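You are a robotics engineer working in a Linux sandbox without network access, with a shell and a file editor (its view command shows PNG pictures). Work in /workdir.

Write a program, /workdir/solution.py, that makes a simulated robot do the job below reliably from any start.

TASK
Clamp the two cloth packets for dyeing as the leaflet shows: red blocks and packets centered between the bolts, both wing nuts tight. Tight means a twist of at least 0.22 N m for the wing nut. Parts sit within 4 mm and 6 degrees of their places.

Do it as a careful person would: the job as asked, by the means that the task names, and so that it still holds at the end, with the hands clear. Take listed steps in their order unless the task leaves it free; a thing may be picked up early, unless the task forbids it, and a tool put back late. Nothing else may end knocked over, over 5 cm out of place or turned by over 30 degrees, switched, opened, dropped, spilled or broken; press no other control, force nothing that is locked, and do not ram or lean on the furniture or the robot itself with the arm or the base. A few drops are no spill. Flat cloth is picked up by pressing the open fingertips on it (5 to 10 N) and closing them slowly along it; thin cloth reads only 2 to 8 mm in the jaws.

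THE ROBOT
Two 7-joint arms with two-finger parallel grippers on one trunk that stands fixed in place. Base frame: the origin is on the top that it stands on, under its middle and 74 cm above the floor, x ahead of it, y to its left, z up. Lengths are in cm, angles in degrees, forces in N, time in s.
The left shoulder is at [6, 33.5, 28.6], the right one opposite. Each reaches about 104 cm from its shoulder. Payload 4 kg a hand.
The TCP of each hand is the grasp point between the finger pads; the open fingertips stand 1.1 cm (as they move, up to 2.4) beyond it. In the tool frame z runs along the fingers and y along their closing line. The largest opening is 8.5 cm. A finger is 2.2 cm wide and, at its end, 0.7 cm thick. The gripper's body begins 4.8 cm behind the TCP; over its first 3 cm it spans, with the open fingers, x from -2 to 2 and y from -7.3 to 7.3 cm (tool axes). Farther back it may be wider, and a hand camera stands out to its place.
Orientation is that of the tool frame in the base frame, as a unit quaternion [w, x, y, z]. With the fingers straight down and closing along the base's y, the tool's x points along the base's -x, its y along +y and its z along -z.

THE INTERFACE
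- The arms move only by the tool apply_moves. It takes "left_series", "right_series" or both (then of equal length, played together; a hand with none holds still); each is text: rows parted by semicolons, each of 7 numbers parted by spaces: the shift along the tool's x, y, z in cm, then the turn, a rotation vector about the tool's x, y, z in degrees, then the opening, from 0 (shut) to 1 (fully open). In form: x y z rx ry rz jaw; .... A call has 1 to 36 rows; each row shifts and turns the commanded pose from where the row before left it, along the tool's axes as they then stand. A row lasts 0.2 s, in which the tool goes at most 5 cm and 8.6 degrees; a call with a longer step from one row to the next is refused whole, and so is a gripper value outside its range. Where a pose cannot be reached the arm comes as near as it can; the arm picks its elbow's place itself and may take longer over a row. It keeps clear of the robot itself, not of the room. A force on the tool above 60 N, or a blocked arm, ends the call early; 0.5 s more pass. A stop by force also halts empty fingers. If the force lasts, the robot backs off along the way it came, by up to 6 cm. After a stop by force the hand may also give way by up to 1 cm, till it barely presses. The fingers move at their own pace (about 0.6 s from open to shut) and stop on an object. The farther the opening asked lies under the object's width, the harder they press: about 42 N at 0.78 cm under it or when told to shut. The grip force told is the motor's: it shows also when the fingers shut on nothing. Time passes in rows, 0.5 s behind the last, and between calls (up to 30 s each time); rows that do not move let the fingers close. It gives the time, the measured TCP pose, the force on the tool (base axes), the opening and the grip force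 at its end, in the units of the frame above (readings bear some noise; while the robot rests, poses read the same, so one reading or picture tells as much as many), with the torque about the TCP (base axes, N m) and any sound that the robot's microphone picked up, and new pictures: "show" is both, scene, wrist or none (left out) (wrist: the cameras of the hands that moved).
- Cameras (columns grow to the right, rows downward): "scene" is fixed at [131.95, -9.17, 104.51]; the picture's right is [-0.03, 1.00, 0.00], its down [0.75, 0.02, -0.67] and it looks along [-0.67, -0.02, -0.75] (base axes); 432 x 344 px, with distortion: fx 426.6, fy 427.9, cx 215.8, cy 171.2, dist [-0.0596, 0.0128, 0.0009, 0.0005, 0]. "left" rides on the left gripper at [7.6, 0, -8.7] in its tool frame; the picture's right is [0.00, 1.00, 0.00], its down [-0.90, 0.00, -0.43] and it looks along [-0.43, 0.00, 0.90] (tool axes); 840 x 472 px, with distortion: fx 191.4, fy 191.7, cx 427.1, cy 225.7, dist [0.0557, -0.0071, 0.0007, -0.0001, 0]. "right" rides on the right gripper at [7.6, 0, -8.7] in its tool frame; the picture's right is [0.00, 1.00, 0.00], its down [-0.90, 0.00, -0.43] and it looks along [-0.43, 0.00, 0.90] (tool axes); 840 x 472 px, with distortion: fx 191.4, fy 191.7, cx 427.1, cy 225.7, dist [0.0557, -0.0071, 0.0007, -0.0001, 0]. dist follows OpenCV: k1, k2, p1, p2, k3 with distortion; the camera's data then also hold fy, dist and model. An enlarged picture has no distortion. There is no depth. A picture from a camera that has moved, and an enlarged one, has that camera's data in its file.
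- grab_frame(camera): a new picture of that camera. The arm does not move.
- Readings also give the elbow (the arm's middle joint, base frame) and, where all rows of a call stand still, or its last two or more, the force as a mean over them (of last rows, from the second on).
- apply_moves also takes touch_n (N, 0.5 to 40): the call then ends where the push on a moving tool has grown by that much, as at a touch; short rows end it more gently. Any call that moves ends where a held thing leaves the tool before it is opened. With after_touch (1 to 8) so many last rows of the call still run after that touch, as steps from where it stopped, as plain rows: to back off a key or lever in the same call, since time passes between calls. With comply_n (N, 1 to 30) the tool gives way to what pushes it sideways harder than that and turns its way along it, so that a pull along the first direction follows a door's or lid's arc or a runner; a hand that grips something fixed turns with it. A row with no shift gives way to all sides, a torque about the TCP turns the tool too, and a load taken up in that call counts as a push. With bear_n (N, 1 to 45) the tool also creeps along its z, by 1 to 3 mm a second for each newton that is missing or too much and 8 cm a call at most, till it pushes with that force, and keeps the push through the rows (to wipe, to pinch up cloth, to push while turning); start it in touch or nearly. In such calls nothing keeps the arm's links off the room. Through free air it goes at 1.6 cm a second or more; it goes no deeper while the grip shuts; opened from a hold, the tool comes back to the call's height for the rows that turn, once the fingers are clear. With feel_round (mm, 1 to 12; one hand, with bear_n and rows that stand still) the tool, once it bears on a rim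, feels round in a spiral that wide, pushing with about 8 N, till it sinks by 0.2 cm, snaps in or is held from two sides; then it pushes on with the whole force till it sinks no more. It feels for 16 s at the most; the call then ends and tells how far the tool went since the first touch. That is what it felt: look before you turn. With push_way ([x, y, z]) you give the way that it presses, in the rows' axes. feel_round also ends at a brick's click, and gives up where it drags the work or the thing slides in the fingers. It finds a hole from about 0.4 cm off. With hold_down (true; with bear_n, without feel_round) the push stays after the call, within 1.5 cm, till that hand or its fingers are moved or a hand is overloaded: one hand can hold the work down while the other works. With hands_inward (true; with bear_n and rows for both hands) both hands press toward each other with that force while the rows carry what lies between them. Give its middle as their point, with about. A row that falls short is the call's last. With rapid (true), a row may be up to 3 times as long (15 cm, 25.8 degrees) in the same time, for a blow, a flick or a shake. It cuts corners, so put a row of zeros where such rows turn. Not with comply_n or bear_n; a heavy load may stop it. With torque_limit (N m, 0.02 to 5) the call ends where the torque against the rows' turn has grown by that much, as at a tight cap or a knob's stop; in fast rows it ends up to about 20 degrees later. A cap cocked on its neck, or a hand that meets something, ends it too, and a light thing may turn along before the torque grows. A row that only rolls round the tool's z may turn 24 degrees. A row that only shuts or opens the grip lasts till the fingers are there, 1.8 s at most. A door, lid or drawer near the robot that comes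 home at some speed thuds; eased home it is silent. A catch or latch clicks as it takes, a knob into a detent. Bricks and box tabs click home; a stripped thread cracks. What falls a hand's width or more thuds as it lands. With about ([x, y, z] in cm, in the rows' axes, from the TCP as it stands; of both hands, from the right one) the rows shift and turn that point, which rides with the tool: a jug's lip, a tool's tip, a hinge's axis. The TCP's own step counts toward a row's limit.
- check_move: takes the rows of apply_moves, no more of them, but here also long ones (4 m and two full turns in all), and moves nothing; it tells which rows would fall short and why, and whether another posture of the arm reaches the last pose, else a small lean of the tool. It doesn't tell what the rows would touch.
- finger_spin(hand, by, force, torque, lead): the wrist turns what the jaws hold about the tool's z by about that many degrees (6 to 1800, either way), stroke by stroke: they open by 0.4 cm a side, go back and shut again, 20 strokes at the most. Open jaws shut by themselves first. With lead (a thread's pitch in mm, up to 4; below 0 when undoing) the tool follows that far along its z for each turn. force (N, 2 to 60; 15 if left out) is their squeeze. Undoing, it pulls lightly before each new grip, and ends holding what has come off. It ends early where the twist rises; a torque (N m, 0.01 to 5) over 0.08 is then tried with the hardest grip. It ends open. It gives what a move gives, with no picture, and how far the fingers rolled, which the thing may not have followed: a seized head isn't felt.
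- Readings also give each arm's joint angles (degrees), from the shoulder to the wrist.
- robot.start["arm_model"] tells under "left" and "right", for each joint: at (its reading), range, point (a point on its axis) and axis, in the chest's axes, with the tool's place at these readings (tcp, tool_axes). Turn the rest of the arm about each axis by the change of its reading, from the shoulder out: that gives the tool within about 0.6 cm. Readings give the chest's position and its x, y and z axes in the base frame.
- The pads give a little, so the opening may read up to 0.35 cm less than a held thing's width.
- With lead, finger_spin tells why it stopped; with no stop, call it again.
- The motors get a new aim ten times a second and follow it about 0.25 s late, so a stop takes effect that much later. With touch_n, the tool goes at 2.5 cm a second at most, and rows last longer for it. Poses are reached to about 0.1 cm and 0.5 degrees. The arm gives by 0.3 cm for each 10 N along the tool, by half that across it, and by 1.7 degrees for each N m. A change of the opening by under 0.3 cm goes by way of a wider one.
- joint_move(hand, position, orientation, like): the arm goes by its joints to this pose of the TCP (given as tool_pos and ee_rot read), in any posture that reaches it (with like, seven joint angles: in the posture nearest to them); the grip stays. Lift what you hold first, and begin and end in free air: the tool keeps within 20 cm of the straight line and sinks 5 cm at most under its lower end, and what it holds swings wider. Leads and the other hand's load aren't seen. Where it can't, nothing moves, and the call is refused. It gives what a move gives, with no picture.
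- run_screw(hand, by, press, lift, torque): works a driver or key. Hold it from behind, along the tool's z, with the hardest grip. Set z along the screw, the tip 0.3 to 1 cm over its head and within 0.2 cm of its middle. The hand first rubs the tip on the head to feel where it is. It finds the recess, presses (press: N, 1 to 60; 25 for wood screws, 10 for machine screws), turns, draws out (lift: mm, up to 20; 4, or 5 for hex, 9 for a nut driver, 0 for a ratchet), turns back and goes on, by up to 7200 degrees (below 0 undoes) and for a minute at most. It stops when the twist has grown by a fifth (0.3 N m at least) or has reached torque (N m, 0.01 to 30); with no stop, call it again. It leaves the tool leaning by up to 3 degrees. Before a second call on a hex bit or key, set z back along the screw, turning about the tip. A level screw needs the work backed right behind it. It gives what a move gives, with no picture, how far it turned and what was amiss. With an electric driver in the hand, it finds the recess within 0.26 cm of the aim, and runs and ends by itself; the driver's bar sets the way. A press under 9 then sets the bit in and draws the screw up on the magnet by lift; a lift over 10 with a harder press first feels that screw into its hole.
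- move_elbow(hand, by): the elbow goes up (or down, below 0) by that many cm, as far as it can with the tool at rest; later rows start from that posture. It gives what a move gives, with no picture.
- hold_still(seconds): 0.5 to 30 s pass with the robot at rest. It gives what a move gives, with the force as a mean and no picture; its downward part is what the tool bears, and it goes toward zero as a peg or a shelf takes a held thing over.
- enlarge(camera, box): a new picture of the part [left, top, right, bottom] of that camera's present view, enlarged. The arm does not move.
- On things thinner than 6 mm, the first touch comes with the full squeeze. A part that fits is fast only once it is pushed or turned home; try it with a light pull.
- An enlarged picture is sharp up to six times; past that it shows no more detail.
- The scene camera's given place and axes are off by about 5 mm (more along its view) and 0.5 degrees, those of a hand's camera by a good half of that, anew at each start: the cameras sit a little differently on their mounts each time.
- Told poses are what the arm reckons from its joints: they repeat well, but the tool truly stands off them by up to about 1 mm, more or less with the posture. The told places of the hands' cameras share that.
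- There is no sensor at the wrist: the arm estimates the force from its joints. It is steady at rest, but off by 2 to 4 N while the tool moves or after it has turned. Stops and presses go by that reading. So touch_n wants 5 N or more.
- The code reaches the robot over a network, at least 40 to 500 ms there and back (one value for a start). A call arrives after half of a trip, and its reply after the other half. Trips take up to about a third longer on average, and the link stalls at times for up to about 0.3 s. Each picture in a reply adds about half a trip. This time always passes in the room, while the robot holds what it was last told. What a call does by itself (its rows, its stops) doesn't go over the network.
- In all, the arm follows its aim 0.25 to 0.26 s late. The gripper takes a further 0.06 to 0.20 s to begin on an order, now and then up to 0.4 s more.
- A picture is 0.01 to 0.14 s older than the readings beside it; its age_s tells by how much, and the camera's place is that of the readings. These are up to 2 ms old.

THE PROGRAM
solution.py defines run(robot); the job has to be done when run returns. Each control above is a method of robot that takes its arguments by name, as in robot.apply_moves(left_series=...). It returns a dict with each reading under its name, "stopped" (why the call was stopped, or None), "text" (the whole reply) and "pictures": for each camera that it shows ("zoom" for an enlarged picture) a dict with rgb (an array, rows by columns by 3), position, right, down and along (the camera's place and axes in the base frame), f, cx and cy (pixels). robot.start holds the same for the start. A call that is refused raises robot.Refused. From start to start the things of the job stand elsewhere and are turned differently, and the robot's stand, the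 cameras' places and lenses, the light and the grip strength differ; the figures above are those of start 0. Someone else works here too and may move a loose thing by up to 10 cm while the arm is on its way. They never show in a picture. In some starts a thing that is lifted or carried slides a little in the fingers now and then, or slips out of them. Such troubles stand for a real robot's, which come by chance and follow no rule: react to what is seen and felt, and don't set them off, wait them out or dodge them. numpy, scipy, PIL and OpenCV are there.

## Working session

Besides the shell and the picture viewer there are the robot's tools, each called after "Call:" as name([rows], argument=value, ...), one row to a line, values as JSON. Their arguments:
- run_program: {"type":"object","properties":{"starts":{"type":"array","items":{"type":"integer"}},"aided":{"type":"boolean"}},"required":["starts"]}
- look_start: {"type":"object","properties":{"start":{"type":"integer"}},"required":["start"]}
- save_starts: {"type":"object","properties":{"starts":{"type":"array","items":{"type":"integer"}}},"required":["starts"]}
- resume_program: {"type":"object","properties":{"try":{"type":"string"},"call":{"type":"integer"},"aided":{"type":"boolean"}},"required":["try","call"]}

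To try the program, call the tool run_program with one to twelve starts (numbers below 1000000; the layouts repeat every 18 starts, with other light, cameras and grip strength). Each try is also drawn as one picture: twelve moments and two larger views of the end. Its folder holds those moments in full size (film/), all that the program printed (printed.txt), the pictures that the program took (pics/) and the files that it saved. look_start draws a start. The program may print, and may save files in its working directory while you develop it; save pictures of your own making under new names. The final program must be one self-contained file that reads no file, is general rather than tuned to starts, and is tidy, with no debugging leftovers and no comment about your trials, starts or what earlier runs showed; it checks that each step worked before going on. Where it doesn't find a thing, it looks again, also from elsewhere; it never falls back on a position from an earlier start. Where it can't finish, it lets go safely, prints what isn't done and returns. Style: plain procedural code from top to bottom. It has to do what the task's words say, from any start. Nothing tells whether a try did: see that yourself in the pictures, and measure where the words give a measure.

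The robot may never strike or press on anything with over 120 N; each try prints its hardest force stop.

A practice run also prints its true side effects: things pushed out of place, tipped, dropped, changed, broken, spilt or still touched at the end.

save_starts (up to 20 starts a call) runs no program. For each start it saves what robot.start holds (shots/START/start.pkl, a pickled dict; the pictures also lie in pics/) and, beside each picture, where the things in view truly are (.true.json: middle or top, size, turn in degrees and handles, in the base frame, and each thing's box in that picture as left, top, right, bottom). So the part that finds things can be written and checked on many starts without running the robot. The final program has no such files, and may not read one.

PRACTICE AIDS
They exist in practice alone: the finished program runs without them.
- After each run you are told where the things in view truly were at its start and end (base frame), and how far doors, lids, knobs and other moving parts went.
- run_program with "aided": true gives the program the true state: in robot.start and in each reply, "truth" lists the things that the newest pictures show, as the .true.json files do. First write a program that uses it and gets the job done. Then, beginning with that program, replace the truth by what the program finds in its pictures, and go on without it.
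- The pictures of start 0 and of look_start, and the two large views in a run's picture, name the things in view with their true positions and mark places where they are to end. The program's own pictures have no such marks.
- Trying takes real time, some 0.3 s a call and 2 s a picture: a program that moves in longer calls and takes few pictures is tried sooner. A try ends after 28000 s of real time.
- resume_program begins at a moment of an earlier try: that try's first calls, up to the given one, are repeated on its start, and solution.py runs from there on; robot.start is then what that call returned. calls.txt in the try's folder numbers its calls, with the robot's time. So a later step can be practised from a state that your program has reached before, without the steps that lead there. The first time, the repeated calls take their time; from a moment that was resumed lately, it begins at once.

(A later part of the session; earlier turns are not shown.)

```bash
cd /workdir; ls; wc -l src/*.py; ls runs | tail -12; cat build.sh
```

```text
__pycache__
build.sh
c11.npy
dev
lst.py
lst2.py
mont.py
pics
rp.py
runs
shots
solution.py
src
start0
t1.py
t2.py
t3.py
t4.py
t5.py
t6.py
t7.py
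t8.py
view
   257 src/a_base.py
   262 src/b_vision.py
   603 src/c_task.py
    74 src/hooks.py
  1122 src/main.py
  2318 total
008_start11
009_start11
010_start11
011_start11
012_start11
013_start11
014_start11
016_start11
017_start0
017_start4
017_start5
017_start9
#!/bin/bash
cd /workdir; cat src/a_base.py src/b_vision.py src/c_task.py > src/main.py
if [ "$1" = dev ]; then cat src/main.py src/hooks.py $2 > solution.py; else cp src/main.py solution.py; fi
python3 -m py_compile solution.py && python3 -m pyflakes src/main.py 2>/dev/null; wc -l solution.py
```

```bash
cd /workdir; cat src/a_base.py
```

```text
"""Clamps two cloth packets for dyeing, in the order that the leaflet shows.

Lengths are in cm, angles in degrees. A pose is a 4 x 4 matrix in the robot's base frame. A part's
frame lies in the middle of its underside, with x along its length. A step that goes wrong raises
RuntimeError; the hand then lets go, looks for the part anew and tries again.
"""
import itertools

import cv2
import numpy as np
from scipy.ndimage import gaussian_filter1d
from scipy.optimize import least_squares
from scipy.spatial.transform import Rotation

# The kit: colour, length, width and height of each part (of a wing nut: its hub).
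KIT = {
    'base': ('wood', 22.0, 9.0, 2.2),
    'block': ('red', 4.55, 4.55, 1.3),
    'white packet': ('white', 10.2, 5.15, 1.6),
    'yellow packet': ('yellow', 10.2, 5.15, 1.6),
    'bar': ('wood', 20.4, 4.0, 1.6),
    'washer': ('white', 2.4, 2.4, 0.2),
    'nut': ('yellow', 1.54, 1.54, 1.1),
}
ROUND = ('block', 'washer', 'nut')
MAT_HALF = np.array([43.0, 16.5])
MAT_TOP, STICK_TOP, BASE_TOP, BOLT_TOP = 1.1, 1.9, 3.3, 11.8
BOLT_X, BOLT_END_RADIUS, RING_RADIUS = 8.0, 0.31, 2.4
HOLE_RADIUS = {'bar': 0.48, 'washer': 0.44, 'nut': 0.425}
WING = [(0.6, 0.3), (1.7, 0.6), (1.97, 1.75), (1.75, 2.05), (1.15, 2.05), (0.6, 1.15)]
FLAT_ANGLE = 22.5       # from a nut's wings to the nearest flat of its hub
PITCH = 0.125
NUT_OPENING = 5.4       # lets the fingers pass round the wings
TWIST = 0.38            # N m that a nut must bear, with a margin over what is asked

# The leaflet's steps: the part, the height that it rests at, and its bolt (0: between the bolts).
STEPS = [('block', 3.3, 0), ('white packet', 4.6, 0), ('yellow packet', 6.2, 0), ('block', 7.8, 0),
         ('bar', 9.1, 0), ('washer', 10.7, 1), ('washer', 10.7, -1), ('nut', 11.7, 1), ('nut', 11.7, -1)]
NUT_SEAT = 10.9

# Tones as log(red / green) and log(green / blue), counted from the tone of the mat.
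TONES = {'mat': (0.02, 0.01), 'white': (0.24, 0.25), 'wood': (0.43, 0.50), 'yellow': (0.35, 0.85),
         'red': (1.05, 0.41)}

HANDS = ('left', 'right')
ARM_REACH, WRIST_TO_TCP, FULL_OPENING = 73.0, 31.0, 8.5
CAMERA_X = 7.6
CRUISE, HIGH = 18.0, 33.0
FINGERS_DOWN = np.diag([1.0, -1.0, -1.0, 1.0])

state = {}


# ---------------------------------------------------------------- geometry

def wrap(angle, period=360):
    return (angle + period / 2) % period - period / 2


def shift(x=0.0, y=0.0, z=0.0, rx=0.0, ry=0.0, rz=0.0):
    """The pose made of a shift and a rotation vector."""
    pose = np.eye(4)
    pose[:3, :3] = Rotation.from_rotvec([rx, ry, rz], degrees=True).as_matrix()
    pose[:3, 3] = x, y, z
    return pose


def numbers(pose):
    """The shift and the rotation vector of a pose."""
    return np.r_[pose[:3, 3], Rotation.from_matrix(pose[:3, :3]).as_rotvec(degrees=True)]


def between(first, second):
    """The second pose in the frame of the first."""
    return np.linalg.inv(first) @ second


def transform(pose, points):
    return np.asarray(points) @ pose[:3, :3].T + pose[:3, 3]


def heading(pose):
    return np.degrees(np.arctan2(pose[1, 0], pose[0, 0]))


def tilt(pose):
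    return np.degrees(np.arccos(min(1.0, abs(pose[2, 2]))))


def apart(first, second):
    """The distance of two poses over the table."""
    return np.linalg.norm(first[:2, 3] - second[:2, 3])


def upright(point, angle=0.0):
    return shift(*point, rz=angle)


def at_height(pose, z):
    return shift(z=z - pose[2, 3]) @ pose


def on_base(x, z):
    """The pose on the long axis of the clamp's base, x from its middle, at height z."""
    return at_height(state['base'] @ shift(x), z)


def off_mat(points):
    """How far the points lie outside the mat; below 0 on it."""
    return (abs(transform(np.linalg.inv(state['mat']), points)[..., :2]) - MAT_HALF).max(axis=-1)


# ---------------------------------------------------------------- arms

def call(name, **arguments):
    reply = getattr(state['robot'], name)(**arguments)
    state['now'].update(reply)
    return reply


def tool(hand):
    """The measured pose of the TCP."""
    w, x, y, z = state['now'][hand + '_ee_rot']
    return shift(*state['now'][hand + '_tool_pos'], *Rotation.from_quat([x, y, z, w]).as_rotvec(degrees=True))


def opening(hand):
    return state['now'][hand + '_grip_width']


def tip_depth(width):
    """How far the fingertips stand beyond the TCP at this opening."""
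    return np.sqrt(5.7 ** 2 - (width / 2 - 0.55) ** 2) - 3.28


def outward(hand, pose):
    """The direction from the hand's shoulder to the pose."""
    x, y, _ = pose[:3, 3] - state['shoulder'][hand]
    return np.degrees(np.arctan2(y, x))


def swing(hand, pose):
    """How far the camera's side of the hand is turned from outward; the wrist ends near 180."""
    return wrap(heading(pose) - outward(hand, pose))


def spare_reach(hand, pose):
    """How much farther out over the table the arm could bring this tool pose."""
    wrist = pose[:3, 3] - WRIST_TO_TCP * pose[:3, 2] - state['shoulder'][hand]
    return np.sqrt(max(0.0, ARM_REACH ** 2 - wrist[2] ** 2)) - np.linalg.norm(wrist[:2])


def within_reach(hand, pose):
    """The tool pose, drawn toward the shoulder as far as the arm needs it."""
    wrist = pose[:2, 3] - WRIST_TO_TCP * pose[:2, 2] - state['shoulder'][hand][:2]
    return shift(*wrist / np.linalg.norm(wrist) * min(0.0, spare_reach(hand, pose))) @ pose


def play(hand, course, **options):
    """Runs the hand through (pose, opening) pairs, a row each. Returns why it stopped, or None."""
    for first in range(0, len(course), 36):
        aim, rows = state['aim'][hand], []
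        for pose, width in course[first:first + 36]:
            row = np.round(numbers(between(aim, pose)), 2)
            aim = aim @ shift(*row)
            rows.append(' '.join('%.2f' % value for value in row) + ' %.3f' % min(1.0, width / FULL_OPENING))
            state['jaw'][hand] = width
        stopped = call('apply_moves', **{hand + '_series': ';'.join(rows)}, **options)['stopped']
        miss = numbers(between(aim, tool(hand)))
        if np.linalg.norm(miss[3:]) > 2:
            aim = tool(hand)
        elif stopped or 'bear_n' in options or np.linalg.norm(miss[:3]) > 0.4:
            aim = aim @ shift(*miss[:3])
        state['aim'][hand] = aim
        if stopped:
            return stopped
    return None


def line(hand, start, goal, stride):
    """Poses from start to goal, a row apart, on the way round that the wrist allows."""
    joint = state['wrist_way'][hand] * state['now'][hand + '_joint angles'][6]
    begin = swing(hand, start)
    if start is state['aim'][hand]:
        begin = joint + wrap(begin - joint)
    turn = swing(hand, goal) - begin + wrap(outward(hand, goal) - outward(hand, start))
    lean = numbers(between(shift(rz=turn) @ start, goal))[3:]
    way = goal[:3, 3] - start[:3, 3]
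    count = int(max(np.linalg.norm(way) / stride, (abs(turn) + np.linalg.norm(lean)) / 8.3)) + 1
    poses = []
    for share in np.arange(1, count + 1) / count:
        pose = shift(rz=turn * share) @ start @ shift(0, 0, 0, *lean * share)
        pose[:3, 3] = start[:3, 3] + way * share
        poses.append(pose)
    return poses


def move(hand, *goals, width=None, stride=4.5):
    """Moves through free air by way of these poses, with a pause at each corner."""
    start, poses = state['aim'][hand], []
    for goal in goals:
        if np.abs(numbers(between(start, goal))).max() > 0.01 or goal is goals[-1]:
            poses += poses[-1:] + line(hand, start, goal, stride)
            start = goal
    stopped = play(hand, [(pose, state['jaw'][hand] if width is None else width) for pose in poses])
    if stopped:
        raise RuntimeError('a move was stopped: ' + stopped)


def set_opening(hand, width):
    play(hand, [(state['aim'][hand], width)] * 2)


def settle(hand, goal, tolerance):
    """Nudges the hand till it measures right over the goal."""
    for _ in range(5):
        error = goal[:3, 3] - tool(hand)[:3, 3]
        turn = wrap(heading(goal) - heading(tool(hand)))
        if np.linalg.norm(error[:2]) + 0.1 * abs(turn) < tolerance:
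            return
        aim = state['aim'][hand]
        nudged = shift(rz=0.8 * turn) @ aim
        nudged[:3, 3] = aim[:3, 3] + 0.8 * error
        move(hand, nudged)
    if apart(goal, tool(hand)) > 0.3:
        raise RuntimeError('the arm does not reach its place')


def lower(hand, depth, force, stride=0.1):
    """Goes straight down by depth, or till the hand touches something."""
    aim = state['aim'][hand]
    poses = [shift(z=-z) @ aim for z in np.linspace(0, depth, int(depth / stride) + 2)[1:]]
    return play(hand, [(pose, state['jaw'][hand]) for pose in poses], touch_n=force)


def way_up(hand, z):
    """The pose over the hand, at height z or higher."""
    aim = state['aim'][hand]
    return within_reach(hand, at_height(aim, max(z, aim[2, 3])))


def park(hand):
    """Takes the hand up and out to its own side, high enough to pass over the leaflet."""
    x, y, _ = state['shoulder'][hand]
    rest = upright([x + 33, y + np.sign(y) * 12, HIGH], np.sign(y) * 20) @ FINGERS_DOWN
    move(hand, way_up(hand, CRUISE), way_up(hand, HIGH), rest)
    state['working'].discard(hand)


def travel(hand, goal, width=None):
    """Goes up, across and down to the goal, once the other hand is out of the way."""
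    for other in state['working'] - {hand}:
        park(other)
    state['working'].add(hand)
    start = way_up(hand, CRUISE)
    across = within_reach(hand, at_height(goal, max(start[2, 3], goal[2, 3])))
    move(hand, start, across, within_reach(hand, goal), width=width, stride=3.5 if state['held'] else 4.5)
```

```bash
cd /workdir; cat src/b_vision.py
```

```text
# ---------------------------------------------------------------- pictures

def as_view(picture, camera):
    """A picture with the corrected pose of its camera and a mask for each tone."""
    view = dict(picture, told=np.eye(4))
    view['told'][:3] = np.column_stack([picture[key] for key in ('right', 'down', 'along', 'position')])
    view['pose'] = view['told'] @ state['mount'].get(camera, np.eye(4))
    view['rgb'] = np.asarray(picture['rgb'], np.float32)
    logs = np.log(cv2.GaussianBlur(view['rgb'], (0, 0), 0.8) + 4)
    tone = np.dstack([logs[..., 0] - logs[..., 1], logs[..., 1] - logs[..., 2], logs.mean(axis=2)])
    blue = (tone[..., 0] < -0.05) & (tone[..., 1] < -0.08) & (tone[..., 2] > 3.5)
    if blue.mean() > 0.05 or (camera not in state['mat_tone'] and blue.any()):
        state['mat_tone'][camera] = np.median(tone[blue], axis=0)
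    tone -= state['mat_tone'].get(camera, (-0.15, -0.2, 4.8))
    nearest = np.argmin([np.hypot(tone[..., 0] - a, tone[..., 1] - b) for a, b in TONES.values()], axis=0)
    for index, name in enumerate(TONES):
        darkest = {'white': -0.2, 'wood': -0.7, 'red': -1.4}.get(name, -1.0)
        view[name] = np.float32((nearest == index) & (tone[..., 2] > darkest))
    return view


def project(view, points):
    """The pixels that show these points; far outside the picture for what lies out of sight."""
    local = transform(np.linalg.inv(view['pose']), points)
    x, y = np.moveaxis(local[..., :2] / np.maximum(local[..., 2:], 1e-3), -1, 0)
    k1, k2, p1, p2, k3 = view.get('dist', np.zeros(5))
    r2 = np.minimum(x * x + y * y, 7.0)
    gain = 1 + r2 * (k1 + r2 * (k2 + r2 * k3))
    x, y = x * gain + 2 * p1 * x * y + p2 * (r2 + 2 * x * x), y * gain + 2 * p2 * x * y + p1 * (r2 + 2 * y * y)
    pixels = np.stack([view['cx'] + view['f'] * x, view['cy'] + view.get('fy', view['f']) * y], axis=-1)
    return np.clip(pixels, -1e4, 1e4)


def sample(image, pixels):
    return cv2.remap(image, np.float32(pixels), None, cv2.INTER_LINEAR)


def grid(pose, half, cell):
    """The points of a square in the pose's x-y plane; rows run along y, columns along x."""
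    ticks = np.arange(-round(half / cell), round(half / cell) + 1) * cell
    x, y = np.meshgrid(ticks, ticks)
    return transform(pose, np.dstack([x, y, np.zeros_like(x)]))


def box(pose, half_x, half_y, low=0.0, high=0.0):
    return transform(pose, list(itertools.product((-half_x, half_x), (-half_y, half_y), (low, high))))


def look(camera):
    return as_view(call('grab_frame', camera=camera)['pictures'][camera], camera)


def look_at(hand, points):
    """An enlarged picture of these points from the hand's camera."""
    lens = dict(state['lens'][hand], pose=tool(hand) @ state['lens'][hand]['in_tool'] @ state['mount'][hand])
    size = np.array(lens['rgb'].shape[1::-1], float)
    pixels = np.clip(project(lens, points), 0, size)
    half = size / 2 * np.clip((np.ptp(pixels, axis=0) / size).max(), 1 / 6, 1)
    middle = np.clip((pixels.min(axis=0) + pixels.max(axis=0)) / 2, half, size - half)
    frame = [int(value) for value in np.r_[middle - half, middle + half]]
    return as_view(call('enlarge', camera=hand, box=frame)['pictures']['zoom'], hand)


# ---------------------------------------------------------------- fitting shapes to pictures

def circle(radius, z=0.0, x=0.0):
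    angles = np.linspace(0, 2 * np.pi, 48, endpoint=False)
    return np.column_stack([x + radius * np.cos(angles), radius * np.sin(angles), np.full(48, z)])


def bodies(kind):
    """The convex pieces of a part, each as its corners."""
    _, length, width, height = KIT[kind]
    if kind not in ROUND:
        return [box(np.eye(4), length / 2, width / 2, 0, height)]
    pieces = [np.vstack([circle(width / 2), circle(width / 2, height - (0.07 if kind == 'nut' else 0))])]
    if kind == 'nut':
        pieces += [np.array([(side * x, y, z) for x, z in WING for y in (-0.19, 0.19)]) for side in (-1, 1)]
    return pieces


def holes(kind):
    """The upper rims of a part's holes."""
    places = (-BOLT_X, BOLT_X) if kind == 'bar' else (0,)
    return [circle(HOLE_RADIUS[kind], KIT[kind][3], x) for x in places] if kind in HOLE_RADIUS else []


def outline(view, pose, pieces, rims):
    """Points on the pieces' joint silhouette and on the rims, and their normals in the picture."""
    hulls = []
    for corners in pieces + rims:
        pixels = np.float32(project(view, transform(pose, corners)))
        order = cv2.convexHull(pixels, returnPoints=False)[:, 0]
        hulls.append((corners[order], pixels[order]))
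    points, normals = [], []
    for index, (corners, pixels) in enumerate(hulls):
        sides = np.roll(pixels, -1, axis=0) - pixels
        lengths = np.linalg.norm(sides, axis=1) + 1e-6
        count = 80 if index == 0 else 36
        along = np.interp((np.arange(count) + 0.5) / count * lengths.sum(), np.r_[0, np.cumsum(lengths)],
                          np.arange(len(lengths) + 1))
        for side, share in zip(along.astype(int), along % 1):
            pixel = tuple(float(value) for value in pixels[side] + share * sides[side])
            others = [hull for other, (_, hull) in enumerate(hulls[:len(pieces)]) if other != index < len(pieces)]
            if all(cv2.pointPolygonTest(hull, pixel, False) < 0 for hull in others):
                points.append(corners[side] + share * (corners[(side + 1) % len(corners)] - corners[side]))
                normals.append(np.array([sides[side, 1], -sides[side, 0]]) / lengths[side])
    return np.array(points), np.array(normals)


def fit(view, tone, pieces, rims, start, give, bands):
    """Fits a shape to the edges of a tone's mask, or to any edges if the tone is 'rgb'.

    give tells how freely each of the pose's six numbers may change; each of the bands is how far
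    one round searches. Returns the pose and the share of the outline that lies on an edge.
    """
    change, give = np.zeros(6), np.array(give, float)
    for band in bands:
        pose = start @ shift(*change * give)
        points, normals = outline(view, pose, pieces, rims)
        scale = view['f'] / np.maximum(transform(between(view['pose'], pose), points)[:, 2], 1.0)
        pixels = project(view, transform(pose, points))
        offsets = np.linspace(-band, band, 41) * scale[:, None]
        lines = pixels[:, None] + normals[:, None] * offsets[..., None]
        slope = gaussian_filter1d(sample(view[tone], lines), 2, axis=1, order=1)
        slope = np.linalg.norm(slope, axis=2) / 40 if tone == 'rgb' else -slope
        best = (slope * np.exp(-0.5 * np.linspace(-1, 1, 41) ** 2)).argmax(axis=1)
        rows = np.arange(len(points))
        inside = sample(np.ones_like(view['mat']), lines).min(axis=1) > 0.99
        seen = inside & (slope[rows, best] > 0.02) & (best > 1) & (best < 39)
        found = lines[rows, best]

        def misses(values):
            moved = project(view, transform(start @ shift(*values * give), points))
            return (((moved - found) * normals).sum(axis=1) / scale)[seen]

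        change = least_squares(lambda values: np.r_[misses(values) / (band / 5), 0.5 * values], change,
                               loss='cauchy').x
    return start @ shift(*change * give), (np.abs(misses(change)) < band / 3).sum() / len(points)


def find_circle(view, near, radius, reach):
    """The circle of this radius in the plane of the pose near, within reach of it, or None."""
    cell = radius / 16
    image = cv2.GaussianBlur(sample(view['rgb'], project(view, grid(near, reach + 1.3 * radius, cell))), (0, 0), 1.0)
    gx, gy = cv2.Sobel(image, -1, 1, 0) / 8, cv2.Sobel(image, -1, 0, 1) / 8
    xx, xy, yy = (gx * gx).sum(axis=2), (gx * gy).sum(axis=2), (gy * gy).sum(axis=2)
    x, y = np.meshgrid(np.arange(-20.0, 21), np.arange(-20.0, 21))
    r2 = x * x + y * y + 1e-6
    ring = np.exp(-0.5 * (np.sqrt(r2) - 16) ** 2)
    ring /= ring.sum() * r2
    votes = (cv2.filter2D((xx - yy) / (xx + yy + 12), -1, ring * (x * x - y * y))
             + cv2.filter2D(2 * xy / (xx + yy + 12), -1, ring * 2 * x * y))[20:-20, 20:-20]
    row, column = np.array(np.unravel_index(votes.argmax(), votes.shape)) - len(votes) // 2
    start = near @ shift(column * cell, row * cell)
    pose, share = fit(view, 'rgb', [], [circle(radius)], start, (radius, radius, 1, 0, 0, 0),
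                      (0.25 * radius, 0.15 * radius))
    if votes.max() < 0.35 or share < 0.45:
        return None
    eye, middle = transform(np.linalg.inv(near), [view['pose'][:3, 3], pose[:3, 3]])
    return near @ shift(*eye + (middle - eye) * eye[2] / (eye[2] - middle[2]))


def footprint(kind, angle, cell):
    """On a grid round the part's middle, how far each cell lies outside the part."""
    _, length, width, _ = KIT[kind]
    x, y, _ = np.moveaxis(grid(shift(rz=-angle), length / 2 + 4.5, cell), -1, 0)
    return np.hypot(x, y) - width / 2 if kind in ROUND else np.maximum(abs(x) - length / 2, abs(y) - width / 2)


def mean_under(image, mask):
    return cv2.filter2D(image, -1, np.float32(mask / mask.sum()), borderType=cv2.BORDER_CONSTANT)


def off_clamp(view):
    """A mask of the pixels in which the clamp, as far as it is built, does not show."""
    mask = np.ones_like(view['mat'])
    stack = box(state['base'], 10.4 if state['top'] > 10 else 5.4, 2.8, 0, state['top'] - MAT_TOP)
    for corners in box(state['base'], 11.2, 4.7, 0, 2.3), stack:
        cv2.fillConvexPoly(mask, cv2.convexHull(np.int32(project(view, corners))), 0)
    return mask


def spot(view, kind, near, half, loose=False):
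    """Rough poses of a part that lies at the height of near and within half of it, the best first.

    A loose part is sought off the clamp, on the mat or close by it.
    """
    tone, length, width, height = KIT[kind]
    cell, gap, weight, least = (0.1, 0.5, 2.0, 0.3) if length < 3 else (0.25, 0.4, 1.0, 0.4 if kind == 'base' else 0.55)
    points = grid(upright(near[:3, 3] + [0, 0, height / 2]), half + length / 2 + 2, cell)
    pixels = project(view, points)
    own, mat = sample(view[tone] * off_clamp(view) if loose else view[tone], pixels), sample(view['mat'], pixels)
    if loose:
        own *= off_mat(points) < (-0.3 if tone == 'white' else 9)
    angles = [0] if kind in ROUND else np.arange(0, 180, 5)
    scores = []
    for angle in angles:
        outside = footprint(kind, angle, cell)
        body = (outside < 0) & (outside > (-0.7 if kind == 'washer' else -width))
        rim = (outside > gap) & (outside < gap + 1.2)
        score = mean_under(own, body) - weight * mean_under(own, rim)
        if kind in ('base', 'bar') or (loose and tone == 'white'):
            score *= np.minimum(1, 3 * mean_under(mat, rim))
        scores.append(score)
    best, turn = np.max(scores, axis=0), np.argmax(scores, axis=0)
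    best[np.abs(points - near[:3, 3])[..., :2].max(axis=2) > half] = 0
    poses = []
    while len(poses) < 3 and best.max() > least:
        index = np.unravel_index(best.argmax(), best.shape)
        poses.append(upright([*points[index][:2], near[2, 3]], angles[turn[index]]))
        best[np.linalg.norm(points - points[index], axis=2) < max(2.2, 0.7 * length)] = 0
    return poses


def wing_angle(view, nut):
    """The direction of a nut's wings in a picture from above, or None if it shows none."""
    level = upright(transform(nut, [0, 0, 1.8]))
    points = grid(level, 2.4, 0.04)
    offsets = (points - level[:3, 3])[..., :2]
    radius = np.linalg.norm(offsets, axis=2)
    wings = offsets[(sample(view['yellow'], project(view, points)) > 0.5) & (radius > 1.15) & (radius < 2.3)]
    if len(wings) < 100:
        return None
    (xx, xy), (_, yy) = np.cov(wings.T)
    return np.degrees(np.arctan2(2 * xy, xx - yy)) / 2


def measure(view, kind, rough):
    """The exact pose of a part that lies flat near the rough pose, or None."""
    tone, _, width, height = KIT[kind]
    if kind in ('washer', 'nut'):
        top = find_circle(view, rough @ shift(z=height), width / 2 if kind == 'washer' else HOLE_RADIUS[kind], 0.9)
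        if top is None:
            return None
        pose = top @ shift(z=-height)
        angle = wing_angle(view, pose) if kind == 'nut' else 0
        return None if angle is None else upright(pose[:3, 3], angle)
    pose, share = fit(view, tone, bodies(kind), [], rough, (1, 1, 0, 0, 0, 10 * (kind not in ROUND)), (1.2, 0.6, 0.4))
    return pose if share > 0.4 else None


def measure_held(view, kind, pose):
    """The exact pose of a part that the fingers hold near this pose, or None."""
    tone, _, width, height = KIT[kind]
    if kind in ('washer', 'nut'):
        top = find_circle(view, pose @ shift(z=height), width / 2 if kind == 'washer' else HOLE_RADIUS[kind], 1.2)
        if top is None:
            return None
        pose, share = fit(view, 'rgb', bodies(kind), holes(kind), top @ shift(z=-height),
                          (0.2, 0.2, 0.2, 3, 5, 10 * (kind == 'nut')), (0.2, 0.12, 0.08))
    elif kind == 'bar':
        hole = find_circle(view, pose @ shift(BOLT_X, 0, height), HOLE_RADIUS[kind], 2.0)
        if hole is None:
            return None
        pose, share = fit(view, 'rgb', bodies(kind), holes(kind), hole @ shift(-BOLT_X, 0, -height),
                          (0.3, 0.1, 0.3, 0, 5, 1), (0.5, 0.3, 0.15))
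    else:
        pose, share = fit(view, tone, bodies(kind), [], pose, (1, 0.1, 0.1, 0, 3, 1), (1.2, 0.6, 0.4))
    return pose if share > 0.4 else None
```

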